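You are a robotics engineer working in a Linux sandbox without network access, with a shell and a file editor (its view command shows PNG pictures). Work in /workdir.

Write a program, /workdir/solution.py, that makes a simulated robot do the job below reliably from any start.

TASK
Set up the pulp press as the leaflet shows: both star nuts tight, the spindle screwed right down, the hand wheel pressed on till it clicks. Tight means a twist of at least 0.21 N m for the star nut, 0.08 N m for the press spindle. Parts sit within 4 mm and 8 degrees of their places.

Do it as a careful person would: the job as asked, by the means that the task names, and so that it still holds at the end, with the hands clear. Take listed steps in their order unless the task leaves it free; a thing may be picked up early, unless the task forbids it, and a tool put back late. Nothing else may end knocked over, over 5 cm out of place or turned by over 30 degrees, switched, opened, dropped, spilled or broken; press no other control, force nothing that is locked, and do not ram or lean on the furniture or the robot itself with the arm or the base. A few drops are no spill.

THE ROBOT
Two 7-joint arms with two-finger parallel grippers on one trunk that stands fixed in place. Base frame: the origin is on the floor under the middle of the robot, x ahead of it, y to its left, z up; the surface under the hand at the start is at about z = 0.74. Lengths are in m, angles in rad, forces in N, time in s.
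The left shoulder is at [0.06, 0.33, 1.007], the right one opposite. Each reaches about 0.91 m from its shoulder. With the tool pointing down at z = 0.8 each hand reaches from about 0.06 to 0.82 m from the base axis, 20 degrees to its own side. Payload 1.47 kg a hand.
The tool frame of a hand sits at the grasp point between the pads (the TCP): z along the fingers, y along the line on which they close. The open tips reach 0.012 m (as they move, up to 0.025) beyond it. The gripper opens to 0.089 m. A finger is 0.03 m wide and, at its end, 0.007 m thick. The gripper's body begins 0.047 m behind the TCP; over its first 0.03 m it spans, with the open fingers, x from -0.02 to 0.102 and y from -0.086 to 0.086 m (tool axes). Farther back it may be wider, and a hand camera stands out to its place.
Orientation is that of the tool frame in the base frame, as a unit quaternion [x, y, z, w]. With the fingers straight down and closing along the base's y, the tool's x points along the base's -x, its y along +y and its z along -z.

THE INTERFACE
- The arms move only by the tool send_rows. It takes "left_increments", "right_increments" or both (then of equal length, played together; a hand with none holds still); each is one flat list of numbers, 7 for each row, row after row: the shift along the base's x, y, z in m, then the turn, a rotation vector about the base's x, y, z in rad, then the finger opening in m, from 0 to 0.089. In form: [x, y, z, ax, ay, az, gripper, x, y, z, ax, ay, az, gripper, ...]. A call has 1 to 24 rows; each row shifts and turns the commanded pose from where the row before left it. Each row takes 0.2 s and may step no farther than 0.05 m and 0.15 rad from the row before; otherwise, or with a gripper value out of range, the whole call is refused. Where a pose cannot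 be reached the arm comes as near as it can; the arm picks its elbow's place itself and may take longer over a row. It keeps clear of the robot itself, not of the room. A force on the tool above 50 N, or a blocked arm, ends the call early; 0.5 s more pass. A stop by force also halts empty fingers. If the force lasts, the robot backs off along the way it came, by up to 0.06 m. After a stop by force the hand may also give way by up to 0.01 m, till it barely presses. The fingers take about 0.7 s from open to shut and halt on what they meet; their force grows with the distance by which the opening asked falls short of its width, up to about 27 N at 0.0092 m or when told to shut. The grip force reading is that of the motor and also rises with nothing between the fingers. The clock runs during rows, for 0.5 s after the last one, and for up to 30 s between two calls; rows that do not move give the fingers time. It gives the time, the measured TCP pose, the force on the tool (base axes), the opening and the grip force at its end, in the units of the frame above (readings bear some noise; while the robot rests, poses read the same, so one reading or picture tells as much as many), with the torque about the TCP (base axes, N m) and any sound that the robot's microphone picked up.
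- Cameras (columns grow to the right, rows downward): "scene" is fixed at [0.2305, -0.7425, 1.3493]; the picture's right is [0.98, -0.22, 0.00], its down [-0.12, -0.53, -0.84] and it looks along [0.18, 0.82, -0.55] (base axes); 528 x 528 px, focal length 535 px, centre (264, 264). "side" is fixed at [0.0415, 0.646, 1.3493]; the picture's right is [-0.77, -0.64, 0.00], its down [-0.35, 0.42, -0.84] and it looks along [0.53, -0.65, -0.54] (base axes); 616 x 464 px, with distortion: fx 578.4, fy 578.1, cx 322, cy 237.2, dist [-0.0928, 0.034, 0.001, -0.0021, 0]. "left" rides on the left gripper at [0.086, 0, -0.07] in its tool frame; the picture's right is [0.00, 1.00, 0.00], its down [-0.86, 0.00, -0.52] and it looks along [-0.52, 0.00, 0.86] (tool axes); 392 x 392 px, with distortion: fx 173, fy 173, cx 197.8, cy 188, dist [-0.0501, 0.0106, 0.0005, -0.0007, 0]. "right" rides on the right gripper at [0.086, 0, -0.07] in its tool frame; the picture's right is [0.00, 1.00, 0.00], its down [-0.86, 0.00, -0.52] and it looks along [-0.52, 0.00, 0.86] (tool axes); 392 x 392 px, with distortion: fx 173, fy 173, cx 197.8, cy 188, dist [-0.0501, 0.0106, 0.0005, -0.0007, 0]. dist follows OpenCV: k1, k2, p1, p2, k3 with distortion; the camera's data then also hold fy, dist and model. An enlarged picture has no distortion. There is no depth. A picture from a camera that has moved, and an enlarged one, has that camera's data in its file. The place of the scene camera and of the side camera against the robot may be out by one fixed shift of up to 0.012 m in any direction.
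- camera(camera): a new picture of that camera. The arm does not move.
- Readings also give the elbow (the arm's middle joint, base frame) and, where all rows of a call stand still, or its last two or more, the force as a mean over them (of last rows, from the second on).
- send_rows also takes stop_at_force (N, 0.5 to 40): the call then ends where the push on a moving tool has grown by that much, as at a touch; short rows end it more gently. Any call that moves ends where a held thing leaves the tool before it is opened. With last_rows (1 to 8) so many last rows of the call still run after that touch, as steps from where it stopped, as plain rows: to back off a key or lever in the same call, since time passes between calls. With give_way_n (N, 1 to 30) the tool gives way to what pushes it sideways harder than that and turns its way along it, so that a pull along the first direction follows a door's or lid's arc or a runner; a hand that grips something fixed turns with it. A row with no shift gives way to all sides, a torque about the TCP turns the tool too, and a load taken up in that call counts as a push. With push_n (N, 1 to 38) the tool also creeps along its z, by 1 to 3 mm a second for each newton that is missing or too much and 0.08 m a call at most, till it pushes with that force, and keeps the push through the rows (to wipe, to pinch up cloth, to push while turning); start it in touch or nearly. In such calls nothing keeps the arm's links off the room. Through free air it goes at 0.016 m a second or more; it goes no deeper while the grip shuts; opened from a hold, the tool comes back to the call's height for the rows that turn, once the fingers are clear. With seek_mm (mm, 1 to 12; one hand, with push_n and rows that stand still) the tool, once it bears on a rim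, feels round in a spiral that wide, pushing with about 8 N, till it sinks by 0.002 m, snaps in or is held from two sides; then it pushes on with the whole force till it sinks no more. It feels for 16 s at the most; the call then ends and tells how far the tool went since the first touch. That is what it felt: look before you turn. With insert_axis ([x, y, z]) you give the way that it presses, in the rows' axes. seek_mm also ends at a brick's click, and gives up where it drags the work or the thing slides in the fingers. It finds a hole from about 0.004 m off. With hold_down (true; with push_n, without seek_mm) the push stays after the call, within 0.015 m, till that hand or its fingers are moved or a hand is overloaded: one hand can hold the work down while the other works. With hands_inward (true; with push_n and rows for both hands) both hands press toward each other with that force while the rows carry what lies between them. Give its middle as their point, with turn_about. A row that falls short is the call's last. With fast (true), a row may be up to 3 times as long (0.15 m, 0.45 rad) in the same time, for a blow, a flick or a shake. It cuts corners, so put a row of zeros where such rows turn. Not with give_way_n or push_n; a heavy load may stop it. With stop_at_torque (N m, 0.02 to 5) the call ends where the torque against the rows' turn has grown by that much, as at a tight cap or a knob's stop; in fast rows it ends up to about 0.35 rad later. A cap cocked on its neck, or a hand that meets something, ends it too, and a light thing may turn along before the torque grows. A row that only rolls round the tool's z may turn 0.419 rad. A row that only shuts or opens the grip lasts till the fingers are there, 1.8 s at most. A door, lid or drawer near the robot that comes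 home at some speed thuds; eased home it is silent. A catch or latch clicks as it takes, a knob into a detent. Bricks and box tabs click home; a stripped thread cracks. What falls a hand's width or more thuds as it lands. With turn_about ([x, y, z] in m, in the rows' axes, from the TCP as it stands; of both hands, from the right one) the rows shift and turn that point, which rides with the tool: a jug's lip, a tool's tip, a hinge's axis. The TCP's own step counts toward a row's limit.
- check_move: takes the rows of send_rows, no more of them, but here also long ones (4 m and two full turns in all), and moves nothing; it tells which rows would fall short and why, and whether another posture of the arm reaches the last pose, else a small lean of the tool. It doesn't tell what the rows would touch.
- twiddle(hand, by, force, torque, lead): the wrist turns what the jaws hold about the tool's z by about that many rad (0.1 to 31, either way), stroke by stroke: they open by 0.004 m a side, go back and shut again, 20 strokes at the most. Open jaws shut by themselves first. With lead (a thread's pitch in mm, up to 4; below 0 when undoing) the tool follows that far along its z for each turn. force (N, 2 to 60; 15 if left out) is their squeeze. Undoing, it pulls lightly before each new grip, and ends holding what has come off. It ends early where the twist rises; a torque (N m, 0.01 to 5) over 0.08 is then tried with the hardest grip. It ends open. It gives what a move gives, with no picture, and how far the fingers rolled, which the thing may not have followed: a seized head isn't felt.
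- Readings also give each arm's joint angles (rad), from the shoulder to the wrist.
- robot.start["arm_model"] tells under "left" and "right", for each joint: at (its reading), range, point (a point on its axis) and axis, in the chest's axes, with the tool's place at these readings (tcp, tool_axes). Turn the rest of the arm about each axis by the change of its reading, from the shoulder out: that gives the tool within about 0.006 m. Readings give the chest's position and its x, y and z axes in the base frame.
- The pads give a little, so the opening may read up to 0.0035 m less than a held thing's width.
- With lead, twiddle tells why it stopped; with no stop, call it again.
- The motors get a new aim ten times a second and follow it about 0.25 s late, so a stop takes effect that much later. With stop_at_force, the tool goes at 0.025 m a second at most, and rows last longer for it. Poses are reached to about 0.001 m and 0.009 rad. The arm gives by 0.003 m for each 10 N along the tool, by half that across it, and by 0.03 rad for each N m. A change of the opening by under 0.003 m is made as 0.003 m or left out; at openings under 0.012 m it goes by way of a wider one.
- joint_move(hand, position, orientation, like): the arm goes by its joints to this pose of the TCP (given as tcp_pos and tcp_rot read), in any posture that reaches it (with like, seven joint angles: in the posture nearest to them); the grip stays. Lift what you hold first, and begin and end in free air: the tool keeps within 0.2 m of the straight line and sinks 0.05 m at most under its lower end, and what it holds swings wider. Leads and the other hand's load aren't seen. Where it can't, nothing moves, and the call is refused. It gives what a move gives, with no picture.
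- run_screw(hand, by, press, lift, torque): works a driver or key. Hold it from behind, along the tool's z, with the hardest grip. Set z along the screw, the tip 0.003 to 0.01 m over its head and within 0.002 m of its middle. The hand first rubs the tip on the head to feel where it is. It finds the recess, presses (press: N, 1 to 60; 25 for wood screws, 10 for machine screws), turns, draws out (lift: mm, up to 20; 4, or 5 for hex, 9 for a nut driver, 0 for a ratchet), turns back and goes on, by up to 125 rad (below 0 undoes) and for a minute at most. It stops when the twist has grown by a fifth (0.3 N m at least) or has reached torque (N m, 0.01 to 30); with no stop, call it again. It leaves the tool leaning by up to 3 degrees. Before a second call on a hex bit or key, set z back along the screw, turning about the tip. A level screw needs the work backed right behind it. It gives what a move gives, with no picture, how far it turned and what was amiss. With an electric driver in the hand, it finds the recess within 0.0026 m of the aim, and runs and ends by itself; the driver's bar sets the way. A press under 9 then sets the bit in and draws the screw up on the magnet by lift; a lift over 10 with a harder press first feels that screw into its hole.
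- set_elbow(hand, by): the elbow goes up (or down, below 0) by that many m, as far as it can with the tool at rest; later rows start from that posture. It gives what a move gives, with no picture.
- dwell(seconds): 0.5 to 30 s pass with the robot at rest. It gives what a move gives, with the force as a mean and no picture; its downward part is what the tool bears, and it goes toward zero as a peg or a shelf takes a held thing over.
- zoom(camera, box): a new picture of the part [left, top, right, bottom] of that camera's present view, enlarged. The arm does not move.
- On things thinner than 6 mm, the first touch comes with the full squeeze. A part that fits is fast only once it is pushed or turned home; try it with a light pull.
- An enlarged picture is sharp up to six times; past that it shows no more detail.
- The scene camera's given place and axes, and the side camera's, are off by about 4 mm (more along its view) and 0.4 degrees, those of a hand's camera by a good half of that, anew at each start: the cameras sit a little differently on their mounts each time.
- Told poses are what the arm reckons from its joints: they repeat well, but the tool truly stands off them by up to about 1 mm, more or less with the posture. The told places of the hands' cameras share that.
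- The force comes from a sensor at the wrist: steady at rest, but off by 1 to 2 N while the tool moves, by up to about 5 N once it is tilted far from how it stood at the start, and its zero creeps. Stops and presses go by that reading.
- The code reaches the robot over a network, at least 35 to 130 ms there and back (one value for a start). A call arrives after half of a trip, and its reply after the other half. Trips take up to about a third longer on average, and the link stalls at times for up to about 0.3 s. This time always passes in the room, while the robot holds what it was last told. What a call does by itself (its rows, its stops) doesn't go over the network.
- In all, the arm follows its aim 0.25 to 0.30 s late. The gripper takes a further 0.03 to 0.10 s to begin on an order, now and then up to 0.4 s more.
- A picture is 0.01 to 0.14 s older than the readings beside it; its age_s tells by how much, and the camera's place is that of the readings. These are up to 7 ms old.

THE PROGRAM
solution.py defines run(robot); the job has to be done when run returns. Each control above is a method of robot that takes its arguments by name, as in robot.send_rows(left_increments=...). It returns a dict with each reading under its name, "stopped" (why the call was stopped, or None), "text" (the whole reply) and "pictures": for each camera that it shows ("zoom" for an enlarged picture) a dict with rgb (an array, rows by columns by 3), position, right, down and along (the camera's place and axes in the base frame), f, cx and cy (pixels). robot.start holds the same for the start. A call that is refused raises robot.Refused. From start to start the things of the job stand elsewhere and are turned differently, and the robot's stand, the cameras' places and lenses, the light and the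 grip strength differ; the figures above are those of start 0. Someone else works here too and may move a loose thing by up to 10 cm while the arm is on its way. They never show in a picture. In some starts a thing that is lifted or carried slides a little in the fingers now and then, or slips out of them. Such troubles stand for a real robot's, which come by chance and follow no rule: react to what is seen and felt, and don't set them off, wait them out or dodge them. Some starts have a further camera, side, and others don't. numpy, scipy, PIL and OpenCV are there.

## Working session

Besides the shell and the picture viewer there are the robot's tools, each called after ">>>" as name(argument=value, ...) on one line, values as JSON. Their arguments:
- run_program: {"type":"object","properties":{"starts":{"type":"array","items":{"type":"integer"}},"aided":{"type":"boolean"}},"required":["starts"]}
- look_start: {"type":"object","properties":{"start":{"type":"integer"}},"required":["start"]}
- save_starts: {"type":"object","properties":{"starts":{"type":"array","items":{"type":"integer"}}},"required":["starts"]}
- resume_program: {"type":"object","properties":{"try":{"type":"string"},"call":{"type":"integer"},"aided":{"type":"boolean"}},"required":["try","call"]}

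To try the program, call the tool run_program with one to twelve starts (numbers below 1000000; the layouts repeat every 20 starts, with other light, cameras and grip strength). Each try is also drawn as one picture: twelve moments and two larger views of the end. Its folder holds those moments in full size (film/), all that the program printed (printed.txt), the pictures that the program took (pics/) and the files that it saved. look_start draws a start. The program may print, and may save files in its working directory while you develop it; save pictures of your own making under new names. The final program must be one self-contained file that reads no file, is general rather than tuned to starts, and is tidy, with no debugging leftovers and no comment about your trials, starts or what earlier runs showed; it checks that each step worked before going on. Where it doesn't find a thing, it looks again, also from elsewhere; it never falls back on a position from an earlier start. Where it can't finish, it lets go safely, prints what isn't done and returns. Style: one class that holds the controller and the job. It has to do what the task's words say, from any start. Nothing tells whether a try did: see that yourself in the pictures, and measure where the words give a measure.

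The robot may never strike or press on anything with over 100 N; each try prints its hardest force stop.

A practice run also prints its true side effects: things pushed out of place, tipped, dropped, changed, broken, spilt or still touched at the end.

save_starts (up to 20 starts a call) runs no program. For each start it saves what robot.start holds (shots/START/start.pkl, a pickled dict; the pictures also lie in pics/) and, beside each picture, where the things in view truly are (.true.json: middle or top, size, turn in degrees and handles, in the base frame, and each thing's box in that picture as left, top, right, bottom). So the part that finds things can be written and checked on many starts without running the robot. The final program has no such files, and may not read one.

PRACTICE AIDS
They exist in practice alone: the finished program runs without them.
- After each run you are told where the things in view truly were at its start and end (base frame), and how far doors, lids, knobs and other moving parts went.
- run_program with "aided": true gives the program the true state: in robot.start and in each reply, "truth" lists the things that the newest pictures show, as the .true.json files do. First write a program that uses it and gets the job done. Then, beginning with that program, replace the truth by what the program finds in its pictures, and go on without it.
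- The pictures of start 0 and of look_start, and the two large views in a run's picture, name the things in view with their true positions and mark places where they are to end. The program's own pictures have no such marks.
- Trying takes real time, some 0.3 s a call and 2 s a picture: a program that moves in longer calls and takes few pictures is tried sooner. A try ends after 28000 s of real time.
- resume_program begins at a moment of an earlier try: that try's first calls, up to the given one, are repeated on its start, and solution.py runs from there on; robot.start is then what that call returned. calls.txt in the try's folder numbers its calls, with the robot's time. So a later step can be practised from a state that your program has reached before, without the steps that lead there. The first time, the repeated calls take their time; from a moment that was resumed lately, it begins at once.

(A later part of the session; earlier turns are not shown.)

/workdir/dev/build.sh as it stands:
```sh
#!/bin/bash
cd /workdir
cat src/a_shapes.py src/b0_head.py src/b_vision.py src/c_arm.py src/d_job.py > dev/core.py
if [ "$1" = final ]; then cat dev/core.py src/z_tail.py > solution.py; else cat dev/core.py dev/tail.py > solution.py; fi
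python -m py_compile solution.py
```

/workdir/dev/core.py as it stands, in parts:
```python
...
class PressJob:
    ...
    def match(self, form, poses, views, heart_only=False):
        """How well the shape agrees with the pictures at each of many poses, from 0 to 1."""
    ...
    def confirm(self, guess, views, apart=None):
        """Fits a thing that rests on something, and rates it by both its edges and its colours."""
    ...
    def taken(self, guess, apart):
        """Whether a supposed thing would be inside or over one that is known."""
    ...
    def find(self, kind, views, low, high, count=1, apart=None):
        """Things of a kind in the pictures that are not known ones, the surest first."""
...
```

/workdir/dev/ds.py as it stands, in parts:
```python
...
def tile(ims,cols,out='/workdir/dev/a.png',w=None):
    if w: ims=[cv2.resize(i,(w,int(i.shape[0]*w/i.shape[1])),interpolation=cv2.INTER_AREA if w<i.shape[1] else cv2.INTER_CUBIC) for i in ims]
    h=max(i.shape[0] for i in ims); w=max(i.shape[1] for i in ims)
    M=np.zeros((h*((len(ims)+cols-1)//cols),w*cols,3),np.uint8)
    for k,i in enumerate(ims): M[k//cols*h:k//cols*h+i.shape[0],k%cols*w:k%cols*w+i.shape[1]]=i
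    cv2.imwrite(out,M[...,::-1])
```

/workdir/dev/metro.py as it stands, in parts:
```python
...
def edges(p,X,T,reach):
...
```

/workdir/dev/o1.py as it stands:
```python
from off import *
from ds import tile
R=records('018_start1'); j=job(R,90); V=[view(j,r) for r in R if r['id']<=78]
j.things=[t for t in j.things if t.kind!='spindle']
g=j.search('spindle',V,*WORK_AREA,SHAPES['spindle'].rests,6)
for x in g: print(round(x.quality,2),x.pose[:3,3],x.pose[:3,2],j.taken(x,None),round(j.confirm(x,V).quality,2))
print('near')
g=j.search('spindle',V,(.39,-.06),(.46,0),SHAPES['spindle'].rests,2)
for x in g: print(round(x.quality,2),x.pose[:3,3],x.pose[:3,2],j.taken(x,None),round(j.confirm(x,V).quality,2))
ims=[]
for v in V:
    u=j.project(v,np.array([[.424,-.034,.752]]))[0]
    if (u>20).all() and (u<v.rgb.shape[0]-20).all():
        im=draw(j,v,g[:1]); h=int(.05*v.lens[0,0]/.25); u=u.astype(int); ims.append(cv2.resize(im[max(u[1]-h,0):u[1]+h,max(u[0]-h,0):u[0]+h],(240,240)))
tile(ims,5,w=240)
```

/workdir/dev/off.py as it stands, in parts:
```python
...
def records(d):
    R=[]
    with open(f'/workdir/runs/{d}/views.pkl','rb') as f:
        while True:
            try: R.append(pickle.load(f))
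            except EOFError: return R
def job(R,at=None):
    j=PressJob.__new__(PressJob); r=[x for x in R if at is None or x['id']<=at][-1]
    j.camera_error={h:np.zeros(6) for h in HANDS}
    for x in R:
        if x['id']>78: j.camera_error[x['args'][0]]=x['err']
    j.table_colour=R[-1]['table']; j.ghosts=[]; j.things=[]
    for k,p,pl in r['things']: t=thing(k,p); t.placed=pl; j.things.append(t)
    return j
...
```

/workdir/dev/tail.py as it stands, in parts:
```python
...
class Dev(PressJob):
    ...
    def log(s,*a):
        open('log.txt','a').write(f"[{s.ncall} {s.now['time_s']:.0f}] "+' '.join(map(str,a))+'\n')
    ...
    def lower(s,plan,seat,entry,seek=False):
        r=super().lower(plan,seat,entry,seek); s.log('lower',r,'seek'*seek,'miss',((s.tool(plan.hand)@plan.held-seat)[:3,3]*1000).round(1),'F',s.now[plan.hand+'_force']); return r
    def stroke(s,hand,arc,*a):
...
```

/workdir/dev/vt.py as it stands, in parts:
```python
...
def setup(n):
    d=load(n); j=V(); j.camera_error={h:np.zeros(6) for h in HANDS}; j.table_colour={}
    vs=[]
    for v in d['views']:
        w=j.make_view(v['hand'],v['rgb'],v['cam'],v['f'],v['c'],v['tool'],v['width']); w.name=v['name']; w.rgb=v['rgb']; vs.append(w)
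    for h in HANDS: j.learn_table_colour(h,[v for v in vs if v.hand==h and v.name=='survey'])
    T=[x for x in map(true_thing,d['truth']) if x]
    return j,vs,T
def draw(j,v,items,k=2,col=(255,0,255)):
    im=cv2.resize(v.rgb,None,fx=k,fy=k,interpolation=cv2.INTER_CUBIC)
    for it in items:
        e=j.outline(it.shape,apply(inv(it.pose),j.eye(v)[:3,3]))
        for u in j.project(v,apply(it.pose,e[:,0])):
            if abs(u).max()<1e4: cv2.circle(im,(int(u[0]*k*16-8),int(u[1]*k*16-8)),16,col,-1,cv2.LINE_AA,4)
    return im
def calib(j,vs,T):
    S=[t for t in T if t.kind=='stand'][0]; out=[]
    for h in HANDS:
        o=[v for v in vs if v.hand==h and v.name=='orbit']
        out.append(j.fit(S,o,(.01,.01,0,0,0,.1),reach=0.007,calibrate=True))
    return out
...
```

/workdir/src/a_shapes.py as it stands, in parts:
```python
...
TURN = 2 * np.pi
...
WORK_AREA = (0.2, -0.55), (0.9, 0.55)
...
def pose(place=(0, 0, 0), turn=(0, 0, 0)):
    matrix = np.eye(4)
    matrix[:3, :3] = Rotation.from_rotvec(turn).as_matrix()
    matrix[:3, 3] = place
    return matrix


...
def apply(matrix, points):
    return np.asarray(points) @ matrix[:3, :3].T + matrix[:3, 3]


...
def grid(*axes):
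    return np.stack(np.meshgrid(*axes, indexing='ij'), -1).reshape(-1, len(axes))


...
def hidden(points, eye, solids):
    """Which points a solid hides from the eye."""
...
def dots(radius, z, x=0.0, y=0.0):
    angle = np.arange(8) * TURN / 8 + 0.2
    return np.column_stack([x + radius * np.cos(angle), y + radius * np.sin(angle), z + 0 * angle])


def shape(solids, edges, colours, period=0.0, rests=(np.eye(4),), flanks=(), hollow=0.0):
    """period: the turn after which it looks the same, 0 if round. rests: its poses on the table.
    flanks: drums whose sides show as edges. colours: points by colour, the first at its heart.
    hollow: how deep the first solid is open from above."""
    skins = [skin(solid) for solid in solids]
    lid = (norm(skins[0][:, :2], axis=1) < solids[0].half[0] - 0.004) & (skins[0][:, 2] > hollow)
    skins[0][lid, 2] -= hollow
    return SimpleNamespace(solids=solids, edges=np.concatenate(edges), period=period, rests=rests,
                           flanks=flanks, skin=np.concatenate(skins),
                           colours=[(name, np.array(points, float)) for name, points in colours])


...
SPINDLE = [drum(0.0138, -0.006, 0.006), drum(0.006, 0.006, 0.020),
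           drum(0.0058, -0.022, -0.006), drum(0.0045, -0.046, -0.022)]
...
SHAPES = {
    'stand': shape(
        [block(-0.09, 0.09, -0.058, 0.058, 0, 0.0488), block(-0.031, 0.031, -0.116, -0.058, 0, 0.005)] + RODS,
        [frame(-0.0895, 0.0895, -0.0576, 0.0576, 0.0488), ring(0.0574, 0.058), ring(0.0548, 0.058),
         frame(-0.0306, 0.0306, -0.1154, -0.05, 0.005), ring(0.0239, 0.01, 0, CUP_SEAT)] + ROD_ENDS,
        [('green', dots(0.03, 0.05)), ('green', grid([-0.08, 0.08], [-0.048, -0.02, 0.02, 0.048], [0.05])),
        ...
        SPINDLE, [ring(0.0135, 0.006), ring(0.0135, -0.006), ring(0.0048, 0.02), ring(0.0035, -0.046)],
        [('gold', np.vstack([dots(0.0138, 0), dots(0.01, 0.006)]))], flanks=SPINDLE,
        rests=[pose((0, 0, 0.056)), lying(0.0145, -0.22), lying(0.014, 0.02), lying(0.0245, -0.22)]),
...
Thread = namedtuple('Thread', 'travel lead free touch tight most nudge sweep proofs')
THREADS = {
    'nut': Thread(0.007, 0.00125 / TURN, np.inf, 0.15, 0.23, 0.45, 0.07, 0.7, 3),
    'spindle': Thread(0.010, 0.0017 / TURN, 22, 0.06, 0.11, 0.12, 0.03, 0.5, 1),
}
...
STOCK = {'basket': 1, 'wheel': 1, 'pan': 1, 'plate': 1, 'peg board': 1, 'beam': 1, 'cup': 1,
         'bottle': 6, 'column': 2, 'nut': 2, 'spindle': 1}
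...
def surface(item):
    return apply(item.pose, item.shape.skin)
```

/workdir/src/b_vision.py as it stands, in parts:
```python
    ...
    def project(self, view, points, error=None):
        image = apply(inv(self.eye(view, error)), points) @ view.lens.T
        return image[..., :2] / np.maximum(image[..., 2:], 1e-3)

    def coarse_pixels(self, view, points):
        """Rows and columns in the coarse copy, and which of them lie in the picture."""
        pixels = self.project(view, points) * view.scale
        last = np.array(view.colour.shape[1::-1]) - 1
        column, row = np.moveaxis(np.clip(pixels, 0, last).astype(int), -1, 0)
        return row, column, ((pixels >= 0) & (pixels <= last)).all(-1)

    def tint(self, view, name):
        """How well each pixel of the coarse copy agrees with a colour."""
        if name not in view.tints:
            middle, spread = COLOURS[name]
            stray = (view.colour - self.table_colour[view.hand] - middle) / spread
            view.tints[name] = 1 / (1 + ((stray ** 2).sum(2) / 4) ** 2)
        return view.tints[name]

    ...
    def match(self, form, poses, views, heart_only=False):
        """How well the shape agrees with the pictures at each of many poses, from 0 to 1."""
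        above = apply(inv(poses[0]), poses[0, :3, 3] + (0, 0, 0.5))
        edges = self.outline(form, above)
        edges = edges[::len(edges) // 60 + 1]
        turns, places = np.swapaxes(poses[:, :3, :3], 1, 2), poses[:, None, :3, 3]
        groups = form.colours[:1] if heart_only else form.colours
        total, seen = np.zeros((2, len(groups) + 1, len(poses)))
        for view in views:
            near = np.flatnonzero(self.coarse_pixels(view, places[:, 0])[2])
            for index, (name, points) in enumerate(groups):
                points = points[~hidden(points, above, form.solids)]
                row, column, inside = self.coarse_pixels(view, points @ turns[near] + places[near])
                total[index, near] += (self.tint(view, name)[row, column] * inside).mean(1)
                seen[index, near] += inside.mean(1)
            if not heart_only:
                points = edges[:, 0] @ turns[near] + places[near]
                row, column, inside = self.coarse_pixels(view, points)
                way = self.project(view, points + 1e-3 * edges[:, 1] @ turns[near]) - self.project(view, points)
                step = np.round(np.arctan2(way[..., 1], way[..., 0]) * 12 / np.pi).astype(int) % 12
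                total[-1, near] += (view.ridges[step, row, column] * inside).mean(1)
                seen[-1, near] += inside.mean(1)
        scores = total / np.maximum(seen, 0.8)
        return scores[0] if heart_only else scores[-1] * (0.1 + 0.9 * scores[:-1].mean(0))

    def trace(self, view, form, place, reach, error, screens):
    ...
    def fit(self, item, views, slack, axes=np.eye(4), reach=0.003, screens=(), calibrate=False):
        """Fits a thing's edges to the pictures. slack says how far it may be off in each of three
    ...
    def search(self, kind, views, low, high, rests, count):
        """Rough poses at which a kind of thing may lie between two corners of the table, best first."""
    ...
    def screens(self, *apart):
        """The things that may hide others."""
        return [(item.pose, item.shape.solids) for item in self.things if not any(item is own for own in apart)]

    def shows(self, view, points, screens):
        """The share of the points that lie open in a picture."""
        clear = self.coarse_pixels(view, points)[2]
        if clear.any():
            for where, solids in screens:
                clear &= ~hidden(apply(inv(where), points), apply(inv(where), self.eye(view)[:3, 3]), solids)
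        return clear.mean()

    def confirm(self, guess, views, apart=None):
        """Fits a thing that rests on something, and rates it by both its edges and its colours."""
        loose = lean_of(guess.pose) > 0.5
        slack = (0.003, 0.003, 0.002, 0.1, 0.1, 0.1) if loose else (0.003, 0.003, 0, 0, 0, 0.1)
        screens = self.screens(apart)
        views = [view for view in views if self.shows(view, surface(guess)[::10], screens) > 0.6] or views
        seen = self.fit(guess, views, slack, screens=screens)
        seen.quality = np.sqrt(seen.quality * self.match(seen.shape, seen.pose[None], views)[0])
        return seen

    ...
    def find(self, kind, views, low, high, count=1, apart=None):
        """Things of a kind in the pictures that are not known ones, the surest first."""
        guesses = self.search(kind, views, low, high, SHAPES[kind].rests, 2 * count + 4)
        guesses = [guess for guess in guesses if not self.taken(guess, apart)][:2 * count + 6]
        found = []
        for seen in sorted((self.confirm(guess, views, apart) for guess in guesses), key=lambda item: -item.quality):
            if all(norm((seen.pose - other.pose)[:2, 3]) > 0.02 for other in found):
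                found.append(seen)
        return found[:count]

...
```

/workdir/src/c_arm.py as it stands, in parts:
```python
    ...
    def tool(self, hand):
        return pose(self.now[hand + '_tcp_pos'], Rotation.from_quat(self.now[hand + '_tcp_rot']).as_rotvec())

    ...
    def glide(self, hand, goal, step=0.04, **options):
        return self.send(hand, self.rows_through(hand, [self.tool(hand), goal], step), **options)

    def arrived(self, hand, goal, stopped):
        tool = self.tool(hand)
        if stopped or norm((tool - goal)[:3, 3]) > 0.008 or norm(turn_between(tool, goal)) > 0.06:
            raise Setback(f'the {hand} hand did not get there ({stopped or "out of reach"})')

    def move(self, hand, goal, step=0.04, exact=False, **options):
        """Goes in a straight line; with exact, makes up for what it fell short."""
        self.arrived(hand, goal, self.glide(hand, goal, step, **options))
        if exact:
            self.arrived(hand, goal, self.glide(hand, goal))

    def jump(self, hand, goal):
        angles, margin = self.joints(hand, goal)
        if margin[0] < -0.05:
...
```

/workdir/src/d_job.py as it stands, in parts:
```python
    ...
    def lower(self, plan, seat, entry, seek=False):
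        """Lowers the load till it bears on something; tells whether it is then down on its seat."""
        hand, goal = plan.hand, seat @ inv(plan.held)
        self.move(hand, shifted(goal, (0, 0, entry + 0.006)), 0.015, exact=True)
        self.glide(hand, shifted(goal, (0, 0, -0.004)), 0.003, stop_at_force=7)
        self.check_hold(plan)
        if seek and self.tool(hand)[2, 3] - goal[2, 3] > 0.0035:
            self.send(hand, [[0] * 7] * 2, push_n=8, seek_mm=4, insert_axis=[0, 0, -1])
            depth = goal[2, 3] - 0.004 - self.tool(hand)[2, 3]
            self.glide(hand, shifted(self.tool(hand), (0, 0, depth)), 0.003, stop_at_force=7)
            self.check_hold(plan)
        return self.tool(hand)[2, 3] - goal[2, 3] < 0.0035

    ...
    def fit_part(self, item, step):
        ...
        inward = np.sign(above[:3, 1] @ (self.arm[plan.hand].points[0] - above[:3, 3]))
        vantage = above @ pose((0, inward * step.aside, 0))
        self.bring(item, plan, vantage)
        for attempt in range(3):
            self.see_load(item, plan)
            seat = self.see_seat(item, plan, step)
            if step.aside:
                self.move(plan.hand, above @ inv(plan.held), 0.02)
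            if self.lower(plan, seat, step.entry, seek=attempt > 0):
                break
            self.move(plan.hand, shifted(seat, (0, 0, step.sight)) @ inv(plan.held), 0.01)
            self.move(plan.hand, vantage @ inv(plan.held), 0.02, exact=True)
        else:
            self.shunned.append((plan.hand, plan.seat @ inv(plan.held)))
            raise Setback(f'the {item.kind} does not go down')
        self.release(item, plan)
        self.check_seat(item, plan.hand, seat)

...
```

```bash
cd /workdir/dev; cat vt.py t10.py ds.py | cut -c1-220; ls
```

```text
import sys,time; sys.path.insert(0,'/workdir/dev')
from ds import *
src=open('/workdir/src/a_shapes.py').read()+'class V:\n'+open('/workdir/src/b_vision.py').read()
exec(src)
np.set_printoptions(precision=4,suppress=True,linewidth=190)
NAME={'press stand':'stand','catch cup':'cup','spouted pan':'pan','pulp basket':'basket','pressing plate':'plate','press column':'column','press beam':'beam','star nut':'nut','press spindle':'spindle','hand wheel':'wheel
def true_thing(t):
    n=t['name']; k=NAME.get(n,'bottle' if 'shot bottle' in n else None)
    if k is None: return None
    a=np.radians(t['yaw']); P=spin(a,[*t['centre'][:2],t['foot_top_z'][0]])
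    if k=='stand': P=P@pose((0,.029,0))
    if k=='pan': P=P@pose((0,.015,0))
    if k=='leaflet': P=P@pose((0,-.0965,0))@spin(np.pi/2)@SHAPES[k].rests[0]
    if k=='spindle':
        P=spin(a,t['centre'])@pose(turn=(-np.radians(t['tilt']),0,0))@pose((0,0,.013))
    return thing(k,P)
def setup(n):
    d=load(n); j=V(); j.camera_error={h:np.zeros(6) for h in HANDS}; j.table_colour={}
    vs=[]
    for v in d['views']:
        w=j.make_view(v['hand'],v['rgb'],v['cam'],v['f'],v['c'],v['tool'],v['width']); w.name=v['name']; w.rgb=v['rgb']; vs.append(w)
    for h in HANDS: j.learn_table_colour(h,[v for v in vs if v.hand==h and v.name=='survey'])
    T=[x for x in map(true_thing,d['truth']) if x]
    return j,vs,T
def draw(j,v,items,k=2,col=(255,0,255)):
    im=cv2.resize(v.rgb,None,fx=k,fy=k,interpolation=cv2.INTER_CUBIC)
    for it in items:
        e=j.outline(it.shape,apply(inv(it.pose),j.eye(v)[:3,3]))
        for u in j.project(v,apply(it.pose,e[:,0])):
            if abs(u).max()<1e4: cv2.circle(im,(int(u[0]*k*16-8),int(u[1]*k*16-8)),16,col,-1,cv2.LINE_AA,4)
    return im
def calib(j,vs,T):
    S=[t for t in T if t.kind=='stand'][0]; out=[]
    for h in HANDS:
        o=[v for v in vs if v.hand==h and v.name=='orbit']
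        out.append(j.fit(S,o,(.01,.01,0,0,0,.1),reach=0.007,calibrate=True))
    return out
def fix_spindle(j,vs,T):
    for i,t in enumerate(T):
        if t.kind=='spindle' and lean_of(t.pose)>.5:
            mid=apply(t.pose,[0,0,-.013]); o=shifted(spin(np.pi)@shifted(t.pose,-mid),mid)
            v=[x for x in vs if NAME.get(x.name)=='spindle'] or [x for x in vs if x.name=='survey' and x.hand=='right']
            T[i]=max([j.fit(thing('spindle',p),v,(.003,.003,.002,.1,.1,.1)) for p in(t.pose,o)],key=lambda t:t.quality)
from vt import *
import collections,pickle
R=collections.defaultdict(list); tm=collections.Counter(); out={}
mid=lambda t: apply(t.pose,[0,0,-.013]) if t.kind=='spindle' else t.pose[:3,3]
for n in (range(20) if len(sys.argv)<2 else map(int,sys.argv[1].split(','))):
    j,vs,T=setup(n); sv=[v for v in vs if v.name in('survey','orbit')]; j.things=[calib(j,vs,T)[0]]
    for k,c in STOCK.items():
        tr=[t for t in T if t.kind==k]; t0=time.time()
        f=j.find(k,sv,*WORK_AREA,count=c+1); tm[k]+=time.time()-t0
        e=[min(norm((mid(x)-mid(t))) for t in tr) for x in f]
        good=[x.quality for x,d in zip(f,e) if d<.006]; bad=[x.quality for x,d in zip(f,e) if d>=.006]
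        R[k].append(f"{min(good+[1])*100:.0f}{'' if len(good)==len(tr) else '(%d)'%len(good)}/{max(bad+[0])*100:.0f}")
        if k=='spindle':
            hv=[v for v in vs if v.name=='press spindle']; g=j.find(k,hv,mid(tr[0])[:2]-.04,mid(tr[0])[:2]+.04)
            if g: print(n,'spindle q %.2f'%g[0].quality,'err',((mid(g[0])-mid(tr[0]))*1000).round(1),'tilt',np.degrees(np.arccos(g[0].pose[2,2])).round(1),np.degrees(np.arccos(tr[0].pose[2,2])).round(1),g[0].pose[2,3].ro
        j.things+=[x for x in f[:c] if x.quality>.45]
    j.map_clutter(sv)
    out[n]=dict(things=[(t.kind,t.pose) for t in T if t.kind!='spindle']+[('spindle',f[0].pose)],clutter=j.clutter)
for k,r in R.items(): print(k,round(tm[k]/len(r),1),' '.join(r))
pickle.dump(out,open('worlds%s.pkl'%''.join(sys.argv[1:])[:1],'wb'))
import glob,pickle,numpy as np,cv2
def load(n):
    f=sorted(glob.glob(f'/workdir/runs/01[234]_start{n}/views.pkl'))[-1]; return pickle.load(open(f,'rb'))
def tile(ims,cols,out='/workdir/dev/a.png',w=None):
    if w: ims=[cv2.resize(i,(w,int(i.shape[0]*w/i.shape[1])),interpolation=cv2.INTER_AREA if w<i.shape[1] else cv2.INTER_CUBIC) for i in ims]
    h=max(i.shape[0] for i in ims); w=max(i.shape[1] for i in ims)
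    M=np.zeros((h*((len(ims)+cols-1)//cols),w*cols,3),np.uint8)
    for k,i in enumerate(ims): M[k//cols*h:k//cols*h+i.shape[0],k%cols*w:k%cols*w+i.shape[1]]=i
    cv2.imwrite(out,M[...,::-1])
a.png
b.png
base.py
build.sh
cache.py
cal.pkl
collect.py
core.py
ds.py
e0.pkl
lay.py
m.py
m_left.png
m_right.png
m_scene.png
m_side.png
metro.py
mont.py
o1.py
o1.txt
o2.txt
off.py
p1.py
p2.py
pk.py
qL.pkl
rect.py
s.sh
show.py
st.py
t1.py
t10.py
t11.py
t2.py
t3.py
t4.py
t5.py
t6.py
t7.py
t8.py
t9.py
tail.py
vt.py
worlds0.pkl
worlds1.pkl
```

```bash
cd /workdir; cat > dev/ed.py <<'EOF'
def edit(p,*pairs):
    p='/workdir/'+p; s=open(p).read()
    for a,b in zip(pairs[::2],pairs[1::2]):
        assert s.count(a)==1,(s.count(a),a[:80]); s=s.replace(a,b)
    open(p,'w').write(s)
def swap(p,name,text):
    import re
    p='/workdir/'+p; s=open(p).read()
    m=re.search(r'(    @staticmethod\n)?    def %s\(.*?(?=\n\n    (def |@|# ---)|\n*\Z)'%name,s,re.S); assert m,name
    text=text.strip('\n')
    s=s[:m.start()]+text+s[m.end():] if text else s[:m.start()-2]+s[m.end():]
    open(p,'w').write(s)
EOF
cd dev; python - <<'EOF'
from ed import *
edit('src/a_shapes.py',"flanks=flanks, skin=np.concatenate(skins),","flanks=flanks, skins=skins, skin=np.concatenate(skins),",
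"""        [('gold', np.vstack([dots(0.0138, 0), dots(0.01, 0.006)]))], flanks=SPINDLE,""",
"""        [('gold', np.vstack([dots(0.0138, 0), dots(0.01, 0.006)])),
         ('plain', np.vstack([dots(0.003, 0.02), dots(0.0046, -0.03), dots(0.0046, -0.04)]))], flanks=SPINDLE,""",
"Thread(0.007, 0.00125 / TURN, np.inf, 0.15, 0.23, 0.45, 0.07, 0.7, 3)","Thread(0.007, 0.00125 / TURN, np.inf, 0.15, 0.3, 0.38, 0.06, 0.9, 2)",
"Thread(0.010, 0.0017 / TURN, 22, 0.06, 0.11, 0.12, 0.03, 0.5, 1)","Thread(0.010, 0.0017 / TURN, 26, 0.09, 0.15, 0.17, 0.04, 0.6, 1)")
edit('src/b_vision.py',"""        pixels = self.project(view, points) * view.scale
        last =""","""        pixels = self.project(view, points) * view.scale
        last =""",
"""    def tint(self, view, name):""","""    def mask(self, views, apart):
        \"\"\"Notes for each pixel of the coarse copies the top of the highest known solid that shows there.\"\"\"
        solids = [apply(item.pose, points) for item in self.things if item is not apart for points in item.shape.skins]
        for view in views:
            view.cover = np.zeros(view.colour.shape[:2], np.float32)
            for points in sorted(solids, key=lambda solid: solid[:, 2].max()):
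                pixels = np.clip(self.project(view, points) * view.scale, -9999, 9999).astype(np.int32)
                cv2.fillConvexPoly(view.cover, cv2.convexHull(pixels), float(points[:, 2].max()))

    def open_pixels(self, view, points):
        \"\"\"As coarse_pixels, but points that a known thing hides count as outside.\"\"\"
        row, column, inside = self.coarse_pixels(view, points)
        return row, column, inside & (view.cover[row, column] < points[..., 2] + 0.002)

    def tint(self, view, name):""",
"row, column, inside = self.coarse_pixels(view, points @ turns[near] + places[near])","row, column, inside = self.open_pixels(view, points @ turns[near] + places[near])",
"""                row, column, inside = self.coarse_pixels(view, points)
                way =""","""                row, column, inside = self.open_pixels(view, points)
                way =""",
"""        screens = self.screens(apart)
        views = [view for view in views if self.shows(view, surface(guess)[::10], screens) > 0.6] or views
        seen = self.fit(guess, views, slack, screens=screens)""","""        points = apply(guess.pose, guess.shape.edges[:, 0])
        views = [view for view in views if self.open_pixels(view, points)[2].mean() > 0.5] or views
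        seen = self.fit(guess, views, slack, screens=self.screens(apart))""",
"""        guesses = self.search(kind, views, low, high, SHAPES[kind].rests, 2 * count + 4)""","""        self.mask(views, apart)
        guesses = self.search(kind, views, low, high, SHAPES[kind].rests, 2 * count + 4)""")
swap('src/b_vision.py','shows','')
EOF
./build.sh; export OMP_NUM_THREADS=1; sed -i "s/^g=j.search('spindle',V,\*WORK_AREA/j.mask(V,None); g=j.search('spindle',V,*WORK_AREA/; /^ims=/,\$d" o1.py; python o1.py | head -8
sed -i "s/^    j,vs,T=setup(n); sv=\(.*\); j.things=\[calib/    j,vs,T=setup(n); j.ghosts=[]; sv=\1; j.things=[calib/; s/^pickle.dump/if 0: pickle.dump/" t10.py; (python t10.py 0,1,2,3,4,5,6,7,8,9 > o1.txt &  python t10.py 10,11,12,13,14,15,16,17,18,19 > o2.txt; wait); cat o1.txt o2.txt | cut -c1-150
```

```text
0.35 [ 0.481 -0.494  0.764] [0.968 0.126 0.218] False 0.36
0.32 [ 0.484 -0.497  0.754] [0.968 0.126 0.218] False 0.36
0.3 [ 0.854 -0.307  0.754] [0.186 0.958 0.218] False 0.4
0.29 [ 0.485 -0.487  0.754] [ 0.997  0.079 -0.02 ] False 0.34
0.29 [ 0.481 -0.478  0.764] [0.968 0.126 0.218] False 0.35
0.29 [ 0.845 -0.31   0.764] [0.186 0.958 0.218] False 0.41
0.29 [ 0.484 -0.481  0.754] [0.973 0.077 0.218] False 0.36
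0.27 [ 0.487 -0.451  0.754] [0.186 0.958 0.218] False 0.37
0 spindle q 0.56 err [ 1.9 -0.6 -0.3] tilt 90.2 93.0 0.7546
1 spindle q 0.46 err [19.9 10.8  1.3] tilt 78.3 77.0 0.7559
2 spindle q 0.67 err [-1.7 -0.2  0. ] tilt 0.0 0.0 0.796
3 spindle q 0.79 err [-0.5 -0.6  0. ] tilt 0.0 0.0 0.796
4 spindle q 0.84 err [0.2 1.8 0. ] tilt 0.0 0.0 0.796
5 spindle q 0.53 err [-1.3  1.2  1.1] tilt 78.9 77.0 0.7556
6 spindle q 0.61 err [ 1.2 -0.7  0.7] tilt 78.8 77.0 0.7652
7 spindle q 0.58 err [ 0.1 -0.1  0.8] tilt 79.8 77.0 0.7551
8 spindle q 0.63 err [ 0.1 25.  -1. ] tilt 84.5 93.0 0.7553
9 spindle q 0.78 err [ 0.6 -0.6  0. ] tilt 0.0 0.0 0.796
basket 0.8 84/0 74/23 77/28 79/23 60/23 70/0 78/0 67/25 79/0 73/0
wheel 0.8 73/31 81/22 66/0 85/23 85/0 80/31 74/0 89/33 75/21 69/22
pan 2.1 73/39 74/42 57/42 86/27 87/34 65/40 74/40 75/38 82/40 80/45
plate 1.0 67/42 69/43 75/39 84/37 69/40 83/50 84/31 72/43 75/48 75/41
peg board 3.5 65/36 66/33 56/36 54/30 64/40 74/32 59/33 69/37 59/30 63/33
beam 2.1 68/32 66/32 54/32 63/29 73/30 75/30 81/36 73/34 77/35 74/33
cup 1.2 57/49 56/47 64/44 62/38 65/43 67/47 67/43 59/53 68/47 60/56
bottle 1.4 66/73 77/56 70/54 71/58 77(3)/55 81/57 80/53 80/58 71/59 66/57
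column 2.0 69/47 71/49 63/46 78/34 80/50 78/50 72/51 82/45 82/51 78/57
nut 1.1 64/33 61/41 61/34 65/33 68/27 75/38 78/38 66/40 71/25 67/36
spindle 11.0 59/40 100(0)/40 61/51 59/34 80/29 50/36 61/47 53/40 100(0)/63 70/35
10 spindle q 0.65 err [0.2 0.4 0.9] tilt 78.4 77.0 0.7555
11 spindle q 0.57 err [-1.1 -0.6 -0.2] tilt 82.4 77.0 0.7535
12 spindle q 0.55 err [-0.6 -1.1 -1.1] tilt 82.3 85.0 0.7537
13 spindle q 0.56 err [0.3 1.5 1. ] tilt 79.6 77.0 0.7553
14 spindle q 0.64 err [-0.2  1.6  0.9] tilt 80.0 77.0 0.7552
15 spindle q 0.53 err [-1.3  0.1  0.7] tilt 79.0 77.0 0.7552
16 spindle q 0.61 err [-0.2  0.8  0.3] tilt 78.3 77.0 0.7649
17 spindle q 0.55 err [ 0.4  0.5 -0.8] tilt 76.9 77.0 0.7642
18 spindle q 0.62 err [ 1.1 -0.2  0.1] tilt 78.1 77.0 0.7548
19 spindle q 0.60 err [-0.1 -0.3  0.9] tilt 78.2 77.0 0.7555
basket 0.8 83/26 65/0 79/32 63/0 80/25 80/32 77/29 81/26 79/21 75/31
wheel 0.8 75/0 60/25 55/0 57/23 80/20 60/23 62/21 88/21 65/22 77/27
pan 2.1 84/34 69/35 73/39 69/41 86/38 86/41 69/44 82/34 74/40 79/40
plate 1.0 80/39 66/44 60/40 61/49 72/49 78/47 73/38 86/44 65/44 67/40
peg board 2.9 57/36 53/33 60/32 58/28 70/39 58/42 55/30 100(0)/51 75/37 62/40
beam 2.2 62/31 64/26 60/29 55/36 73/31 61/33 58/33 53/31 52/31 60/32
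cup 1.1 60/44 60/51 70/46 58/50 67/53 59/50 67/52 54/44 58/48 61/48
bottle 1.3 66/94 100(0)/66 62/91 58(2)/65 75/72 69/58 71(5)/55 81/54 74/61 70/52
column 1.9 66/45 63/37 68/44 73/46 71/39 72(1)/44 62/54 100(0)/48 100(0)/51 57(1)/45
nut 1.2 64/55 46/42 70/48 61/27 77/45 53/43 72/38 70/46 68/38 55/46
spindle 9.5 61/33 51/30 57/35 49/38 57/42 100(0)/43 66/33 100(0)/77 63/37 100(0)/49
```

```bash
cd /workdir/dev; export OMP_NUM_THREADS=1; cat > o2.py <<'EOF'
from off import *
R=records('018_start1'); j=job(R,90); V=[view(j,r) for r in R if r['id']<=78]
j.things=[t for t in j.things if t.kind!='spindle']; j.mask(V,None)
g=j.search('spindle',V,(.39,-.06),(.46,0),SHAPES['spindle'].rests,2)
x=g[0]; print(x.quality,x.pose[:3,3]); c=j.confirm(x,V); print(c.quality,j.match(c.shape,c.pose[None],V))
F=x.shape
for v in V:
    out=[]
    above=apply(inv(c.pose),c.pose[:3,3]+(0,0,.5))
    for n,p in F.colours:
        p=p[~hidden(p,above,F.solids)]; r,cc,i=j.open_pixels(v,apply(c.pose,p)); out+=[i.mean(),(j.tint(v,n)[r,cc]*i).sum()/max(i.sum(),1),(v.colour[r,cc]-j.table_colour[v.hand])[i].mean(0) if i.any() else 0]
    if out[0]: print(v.id,round(v.scale,2),*[np.round(o,2) for o in out],j.fit(c,[v],(.001,)*3+(.01,)*3,screens=j.screens()).quality.__round__(2))
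EOF
python o2.py; cat > o3.py <<'EOF'
from vt import *
for n in (15,17,18,19):
    j,vs,T=setup(n); j.ghosts=[]; sv=[v for v in vs if v.name in('survey','orbit')]; c=calib(j,vs,T); j.things=[c[0]]
    print(n,[round(x.quality,2) for x in c],{h:(e*1000).round(1) for h,e in j.camera_error.items()},[t.pose[:3,3] for t in T if t.kind in('column','peg board')])
    for k in ('peg board','bottle','column'):
        f=j.find(k,sv,*WORK_AREA,count=STOCK[k]); j.things+=f; print('  ',k,[(round(float(x.quality),2),x.pose[:3,3].round(3).tolist()) for x in f])
EOF
python o3.py
```

```text
0.3609912908204789 [ 0.431 -0.024  0.754]
0.2519397296211371 [0.334]
16 1.0 0.5 0.98 [ 0.32 -0.84 -0.05] 0.44 0.82 [ 0.1  -0.1  -0.09] 0.55
20 1.0 0.5 0.3 [ 0.19 -0.27 -0.06] 0.44 0.86 [ 0.12 -0.09 -0.08] 0.51
21 1.0 0.5 0.23 [ 0.18 -0.23 -0.05] 0.44 0.79 [ 0.1  -0.09 -0.12] 0.47
46 0.67 0.5 0.49 [ 0.2  -0.77 -0.48] 0.44 0.85 [ 0.09 -0.1   0.12] 0.66
50 0.73 0.83 0.53 [ 0.2  -0.6  -0.32] 0.44 0.56 [ 0.09 -0.09  0.2 ] 0.56
65 0.69 0.75 0.37 [ 0.18 -0.55 -0.44] 0.06 0.65 [ 0.11 -0.06  0.1 ] 0.36
69 0.71 0.08 0.47 [ 0.25 -0.98 -1.18] 0.06 0.07 [-0.04 -0.15 -0.26] 0.3
78 0.72 0.42 0.78 [ 0.29 -0.75 -0.5 ] 0.44 0.77 [ 0.11 -0.07 -0.02] 0.43
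15 [np.float32(0.85), np.float32(0.74)] {'left': array([-2.8, -0.7,  3. , -3.2, -1.5,  0.1]), 'right': array([ 0.8,  1.2, -3.2, -2.3,  1.5,  0.5])} [array([ 0.577, -0.083,  0.75 ]), array([ 0.52 , -0.064,  0.75 ]), array([ 0.52 , -0.064,  0.74 ])]
   peg board [(0.58, [0.519, -0.065, 0.74])]
   bottle [(0.83, [0.409, -0.243, 0.74]), (0.79, [0.409, -0.318, 0.74]), (0.75, [0.489, -0.243, 0.74]), (0.75, [0.489, -0.318, 0.74]), (0.73, [0.329, -0.243, 0.74]), (0.69, [0.328, -0.318, 0.74])]
   column [(0.72, [0.577, -0.08, 0.75]), (0.44, [0.674, -0.084, 0.75])]
17 [np.float32(0.87), np.float32(0.88)] {'left': array([ 0.1,  0.7,  2.3, -4. , -1.1, -0.4]), 'right': array([ 0. , -0.3,  0.6, -2.1, -1. , -0.2])} [array([ 0.541, -0.029,  0.75 ]), array([ 0.487, -0.056,  0.75 ]), array([ 0.487, -0.056,  0.74 ])]
   peg board [(0.51, [0.49, -0.066, 0.74])]
   bottle [(0.93, [0.41, -0.321, 0.74]), (0.9, [0.49, -0.321, 0.74]), (0.88, [0.33, -0.321, 0.74]), (0.86, [0.409, -0.246, 0.74]), (0.84, [0.49, -0.246, 0.74]), (0.81, [0.329, -0.246, 0.74])]
   column [(0.47, [0.613, -0.01, 0.75]), (0.45, [0.745, 0.022, 0.74])]
18 [np.float32(0.78), np.float32(0.8)] {'left': array([ 0.4,  1.1, -0.9,  0.2,  0.2, -0.1]), 'right': array([-0. , -1.3, -4.1, -2.1, -0.7, -0.2])} [array([ 0.613, -0.057,  0.75 ]), array([ 0.553, -0.051,  0.75 ]), array([ 0.553, -0.051,  0.74 ])]
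   peg board [(0.75, [0.555, -0.051, 0.74])]
   bottle [(0.88, [0.462, -0.32, 0.74]), (0.82, [0.462, -0.244, 0.74]), (0.8, [0.542, -0.32, 0.74]), (0.79, [0.382, -0.319, 0.74]), (0.78, [0.542, -0.244, 0.74]), (0.74, [0.382, -0.244, 0.74])]
   column [(0.51, [0.852, -0.074, 0.74]), (0.48, [0.742, -0.072, 0.74])]
19 [np.float32(0.79), np.float32(0.83)] {'left': array([ 1.2,  0.9, -4.3, -1. ,  1.5,  0.2]), 'right': array([ 0.3,  1.2, -3.7, -5.4, -0.4, -0.4])} [array([ 0.513, -0.074,  0.75 ]), array([ 0.455, -0.058,  0.75 ]), array([ 0.455, -0.058,  0.74 ])]
   peg board [(0.62, [0.454, -0.059, 0.74])]
   bottle [(0.86, [0.33, -0.32, 0.74]), (0.86, [0.41, -0.32, 0.74]), (0.83, [0.49, -0.32, 0.74]), (0.76, [0.409, -0.245, 0.74]), (0.76, [0.49, -0.245, 0.74]), (0.7, [0.329, -0.245, 0.74])]
   column [(0.57, [0.512, -0.074, 0.75]), (0.45, [0.65, -0.137, 0.75])]
```

```bash
cd /workdir; git init -q 2>/dev/null; printf 'runs\nshots\npics\nstart0\n__pycache__\n*.pkl\n*.png\n' > .gitignore; git add -A >/dev/null 2>&1; git -c user.name=a -c user.email=a@b commit -qm wip; cd dev; export OMP_NUM_THREADS=1; cat > o3.py <<'EOF'
from vt import *
ims=[]
for n in (17,18):
    j,vs,T=setup(n); j.ghosts=[]; sv=[v for v in vs if v.name in('survey','orbit')]; c=calib(j,vs,T); j.things=[c[0]]
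    j.things+=j.find('peg board',sv,*WORK_AREA)
    for cover in (1,0):
        j.mask(sv,None)
        if not cover:
            for v in sv: v.cover[:]=0
        g=j.search('column',sv,*WORK_AREA,SHAPES['column'].rests,8)
        print(n,cover,[(round(float(x.quality),2),x.pose[:3,3].round(2).tolist()) for x in g[:6]])
        for t in T:
            if t.kind=='column': print('   true',t.pose[:3,3],j.match(t.shape,t.pose[None],sv),j.match(t.shape,t.pose[None],sv,True),j.confirm(t,sv).quality,j.taken(t,None))
    t=[t for t in T if t.kind=='column']
    for v in sv:
        u=j.project(v,apply(t[0].pose,[[0,0,.06]]))[0]
        if (u>60).all() and (u<v.rgb.shape[0]-60).all() and len(ims)<(5 if n==17 else 10): ims.append(draw(j,v,t,1))
tile(ims,5,w=280)
EOF
python o3.py
```

```text
17 1 [(0.52, [0.74, 0.02, 0.74]), (0.48, [0.79, 0.16, 0.75]), (0.47, [0.8, 0.3, 0.74]), (0.47, [0.74, 0.03, 0.75]), (0.47, [0.8, 0.16, 0.74]), (0.47, [0.41, -0.32, 0.74])]
   true [ 0.541 -0.029  0.75 ] [0.] [0.] 0.0 False
   true [ 0.487 -0.056  0.75 ] [0.] [0.] 0.0 False
17 0 [(0.52, [0.74, 0.02, 0.74]), (0.48, [0.79, 0.16, 0.75]), (0.47, [0.8, 0.3, 0.74]), (0.47, [0.74, 0.03, 0.75]), (0.47, [0.8, 0.16, 0.74]), (0.47, [0.41, -0.32, 0.74])]
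   true [ 0.541 -0.029  0.75 ] [0.] [0.] 0.0 False
   true [ 0.487 -0.056  0.75 ] [0.] [0.] 0.0 False
18 1 [(0.62, [0.84, -0.08, 0.75]), (0.62, [0.85, -0.07, 0.74]), (0.51, [0.74, -0.07, 0.74]), (0.49, [0.46, -0.32, 0.74]), (0.45, [0.76, -0.28, 0.74]), (0.43, [0.75, -0.08, 0.75])]
   true [ 0.613 -0.057  0.75 ] [0.] [0.] 0.0 False
   true [ 0.553 -0.051  0.75 ] [0.] [0.] 0.0 False
18 0 [(0.62, [0.84, -0.08, 0.75]), (0.62, [0.85, -0.07, 0.74]), (0.51, [0.74, -0.07, 0.74]), (0.49, [0.46, -0.32, 0.74]), (0.45, [0.76, -0.28, 0.74]), (0.43, [0.75, -0.08, 0.75])]
   true [ 0.613 -0.057  0.75 ] [0.] [0.] 0.0 False
   true [ 0.553 -0.051  0.75 ] [0.] [0.] 0.0 Falsebash: git: command not found
Traceback (most recent call last):
  File "/workdir/dev/o3.py", line 18, in <module>
    tile(ims,5,w=280)
    ~~~~^^^^^^^^^^^^^
  File "/workdir/dev/ds.py", line 6, in tile
    h=max(i.shape[0] for i in ims); w=max(i.shape[1] for i in ims)
ValueError: max() iterable argument is empty
```

View /workdir/dev/a.png

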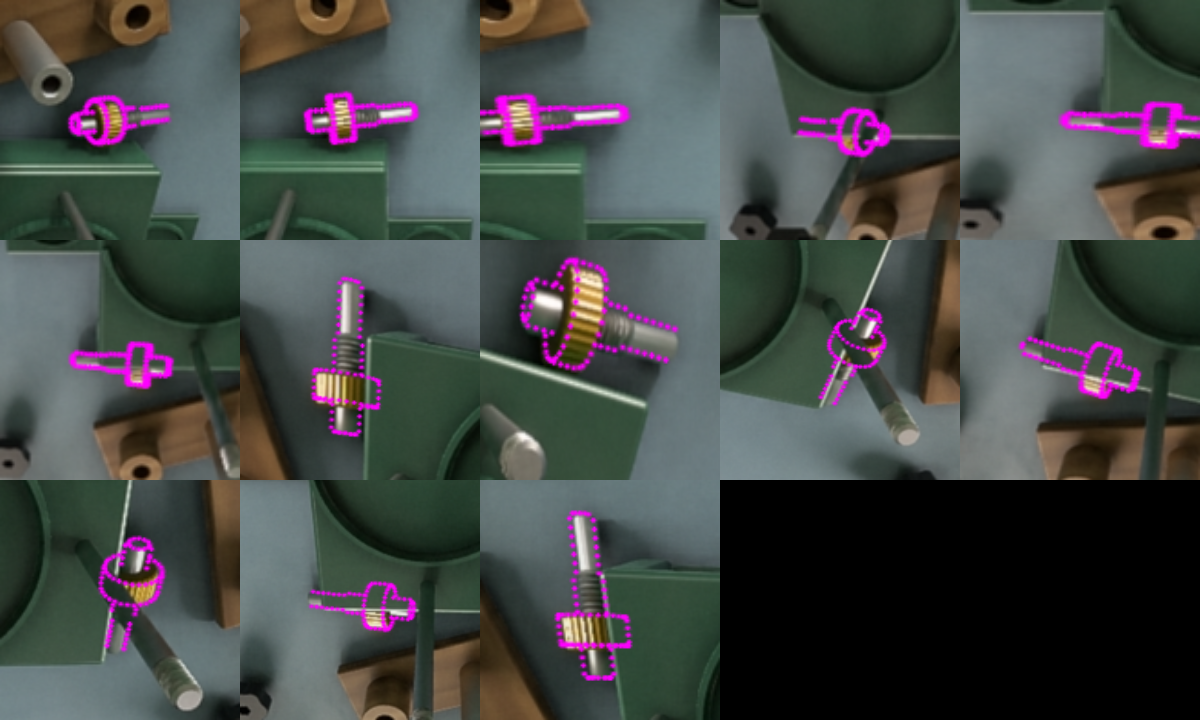

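```bash
cd /workdir/dev; export OMP_NUM_THREADS=1; cat > o4.py <<'EOF'
from off import *
from ds import tile
R=records('018_start1'); j=job(R,90); V=[view(j,r) for r in R if r['id']<=78]
print([v.id for v in V]); S=V[:16]
for z in(.75,.836):
    print('z',z,' y from .45 to -.45')
    for x in np.arange(.72,.19,-.04):
        P=grid([x],np.arange(.45,-.46,-.02),[z]); print('%.2f'%x,''.join(str(int(c)) for c in sum(j.coarse_pixels(v,P)[2]*1 for v in S)))
tile([v.rgb for v in S[:8]],4,w=300)
EOF
python o4.py
```

```text
[5, 6, 10, 11, 15, 16, 20, 21, 26, 27, 31, 32, 36, 37, 41, 42, 46, 50, 55, 59, 65, 69, 74, 78]
z 0.75  y from .45 to -.45
0.72 1112222233344445666544444466665444433322222111
0.68 2222222234444445666544444466665444444322222222
0.64 2222222234444445777654444466665444444322222222
0.60 2222333356666667999866666699997666666533333332
0.56 3333333356666667999866666699997666666533333333
0.52 3333333345555556888756555588886555555433333322
0.48 2222222234444445666544444466665444444322222222
0.44 2222222234444447888866666688887555444322222222
0.40 2222333346666668999866666699998666666433333332
0.36 3333333345666668999866666699998666555433333333
0.32 3333333345555556777744444477776555555433333322
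0.28 2222222234444445666644444466665444444322222222
0.24 2222222223344445666644444466665444433222222222
0.20 1112222223333345666644444466665433333222222111
z 0.836  y from .45 to -.45
0.72 1111111112333333112344444432113333332111111111
0.68 1111111223333334222344444432224333333221111111
0.64 1111222223344444222344444432224444433222221111
0.60 2222222224566666333466666643336666665322222222
0.56 3333333335666666333466666643336666665333333333
0.52 2222223334555555222344444432225555554222222222
0.48 2222222223444444222344444432224444443222222222
0.44 2222222223444444222455666652224444443222222222
0.40 2222222223566666333566666653336666664322222222
0.36 3333333334555555233566666652225555554333333333
0.32 2222223333455555222344444432225555443222222222
0.28 1112222222333334222344444432224333332222221111
0.24 1111111222333333112344444432113333332221111111
0.20 1111111111333333111234444321113333331111111111
```

View /workdir/dev/a.png

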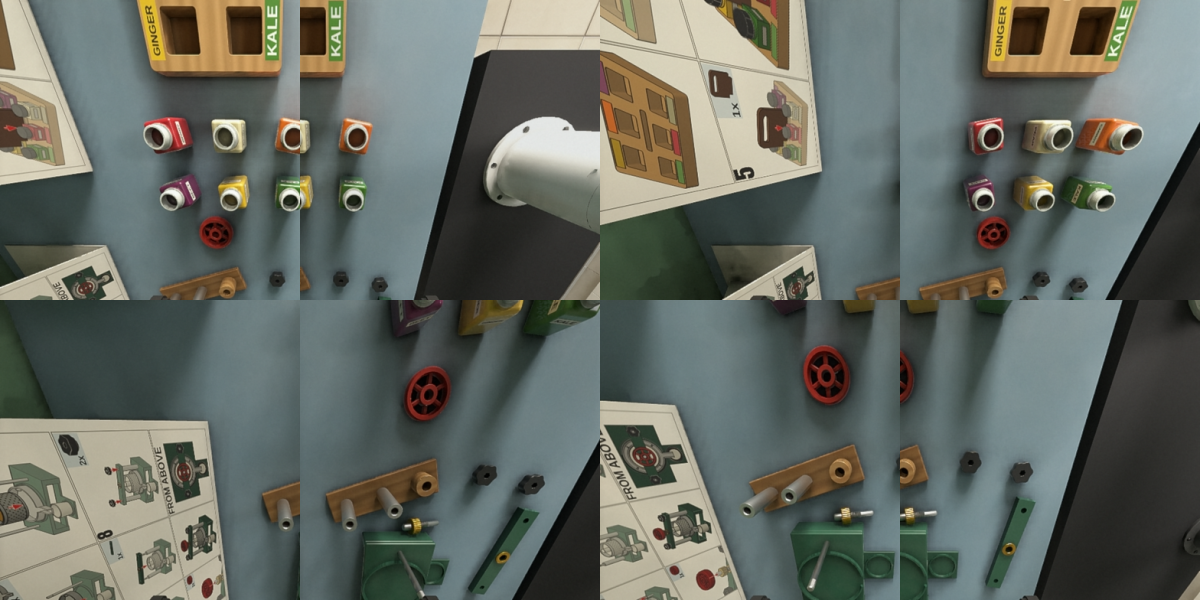

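```bash
cd /workdir/dev; export OMP_NUM_THREADS=1; mkdir -p bak; cp -r ../src bak/src_018; python - <<'EOF'
from ed import *
edit('src/b_vision.py',
"""        \"\"\"As coarse_pixels, but points that a known thing hides count as outside.\"\"\"
        row, column, inside = self.coarse_pixels(view, points)
        return row, column, inside & (view.cover[row, column] < points[..., 2] + 0.002)
""","""        \"\"\"Rows and columns in the coarse copy, which of them lie open, and how much each counts.\"\"\"
        row, column, inside = self.coarse_pixels(view, points)
        clear = inside & (view.cover[row, column] < points[..., 2] + 0.002)
        return row, column, clear, 0.85 * clear + 0.15 * inside
""",
"""                row, column, inside = self.open_pixels(view, points @ turns[near] + places[near])
                total[index, near] += (self.tint(view, name)[row, column] * inside).mean(1)
                seen[index, near] += inside.mean(1)""","""                row, column, clear, count = self.open_pixels(view, points @ turns[near] + places[near])
                total[index, near] += (self.tint(view, name)[row, column] * clear).mean(1)
                seen[index, near] += count.mean(1)""",
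"row, column, inside = self.open_pixels(view, points)\n                way","row, column, clear, count = self.open_pixels(view, points)\n                way",
"""(view.ridges[step, row, column] * inside).mean(1)
                seen[-1, near] += inside.mean(1)
        scores = total / np.maximum(seen, 0.8)
        return scores[0] if heart_only else scores[-1] * (0.1 + 0.9 * scores[:-1].mean(0))
""","""(view.ridges[step, row, column] * clear).mean(1)
                seen[-1, near] += count.mean(1)
        scores = total / np.maximum(seen, 0.8)
        scores = scores[0] if heart_only else scores[-1] * (0.1 + 0.9 * scores[:-1].mean(0))
        return scores * self.likelihood(places[:, 0])

    def likelihood(self, places):
        \"\"\"How likely a part is at each place: less so far from the stand or far out.\"\"\"
        stand = self.things[0].pose[:3, 3] if self.things else places
        beyond = np.maximum(norm((places - stand)[:, :2], axis=1) - 0.42, places[:, 0] - 0.7)
        return np.exp(-np.maximum(beyond, 0) / 0.15)
""")
swap('src/c_arm.py','move','''
    def move(self, hand, goal, step=0.04, exact=False, **options):
        """Goes in a straight line, and makes up for what it fell short: with exact, however little."""
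        stopped = self.glide(hand, goal, step, **options)
        if not stopped and (exact or norm((self.tool(hand) - goal)[:3, 3]) > 0.004):
            stopped = self.glide(hand, goal, step)
        self.arrived(hand, goal, stopped)
''')
edit('src/d_job.py',"""        \"\"\"Lowers the load till it bears on something; tells whether it is then down on its seat.\"\"\"""","""        \"\"\"Lowers the load till it bears on something; tells how high it then is over its seat.\"\"\"""",
"""        if seek and self.tool(hand)[2, 3] - goal[2, 3] > 0.0035:""","""        if seek and self.tool(hand)[2, 3] - goal[2, 3] > max(entry - 0.005, 0.0035):""",
"""        return self.tool(hand)[2, 3] - goal[2, 3] < 0.0035""","""        return self.tool(hand)[2, 3] - goal[2, 3]""",
"""            if self.lower(plan, seat, step.entry, seek=attempt > 0):
                break""","""            threaded = step.entry - 0.012 if step.host == 'rods' else 0
            if self.lower(plan, seat, step.entry, seek=attempt > 0) < max(threaded, 0.0035):
                break""")
edit('dev/tail.py',"s.log('lower',r,","s.log('lower',r<.0035,")
EOF
./build.sh; python o1.py | head -6
```

```text
0.29 [ 0.437 -0.035  0.754] [ 0.976 -0.02   0.218] False 0.46
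0.25 [ 0.436 -0.035  0.754] [ 1.    -0.021 -0.02 ] False 0.45
0.24 [0.379 0.271 0.796] [0. 0. 1.] True 0.31
0.24 [0.359 0.301 0.796] [0. 0. 1.] True 0.31
0.24 [0.367 0.272 0.796] [0. 0. 1.] True 0.31
0.21 [0.373 0.26  0.796] [0. 0. 1.] True 0.29
```

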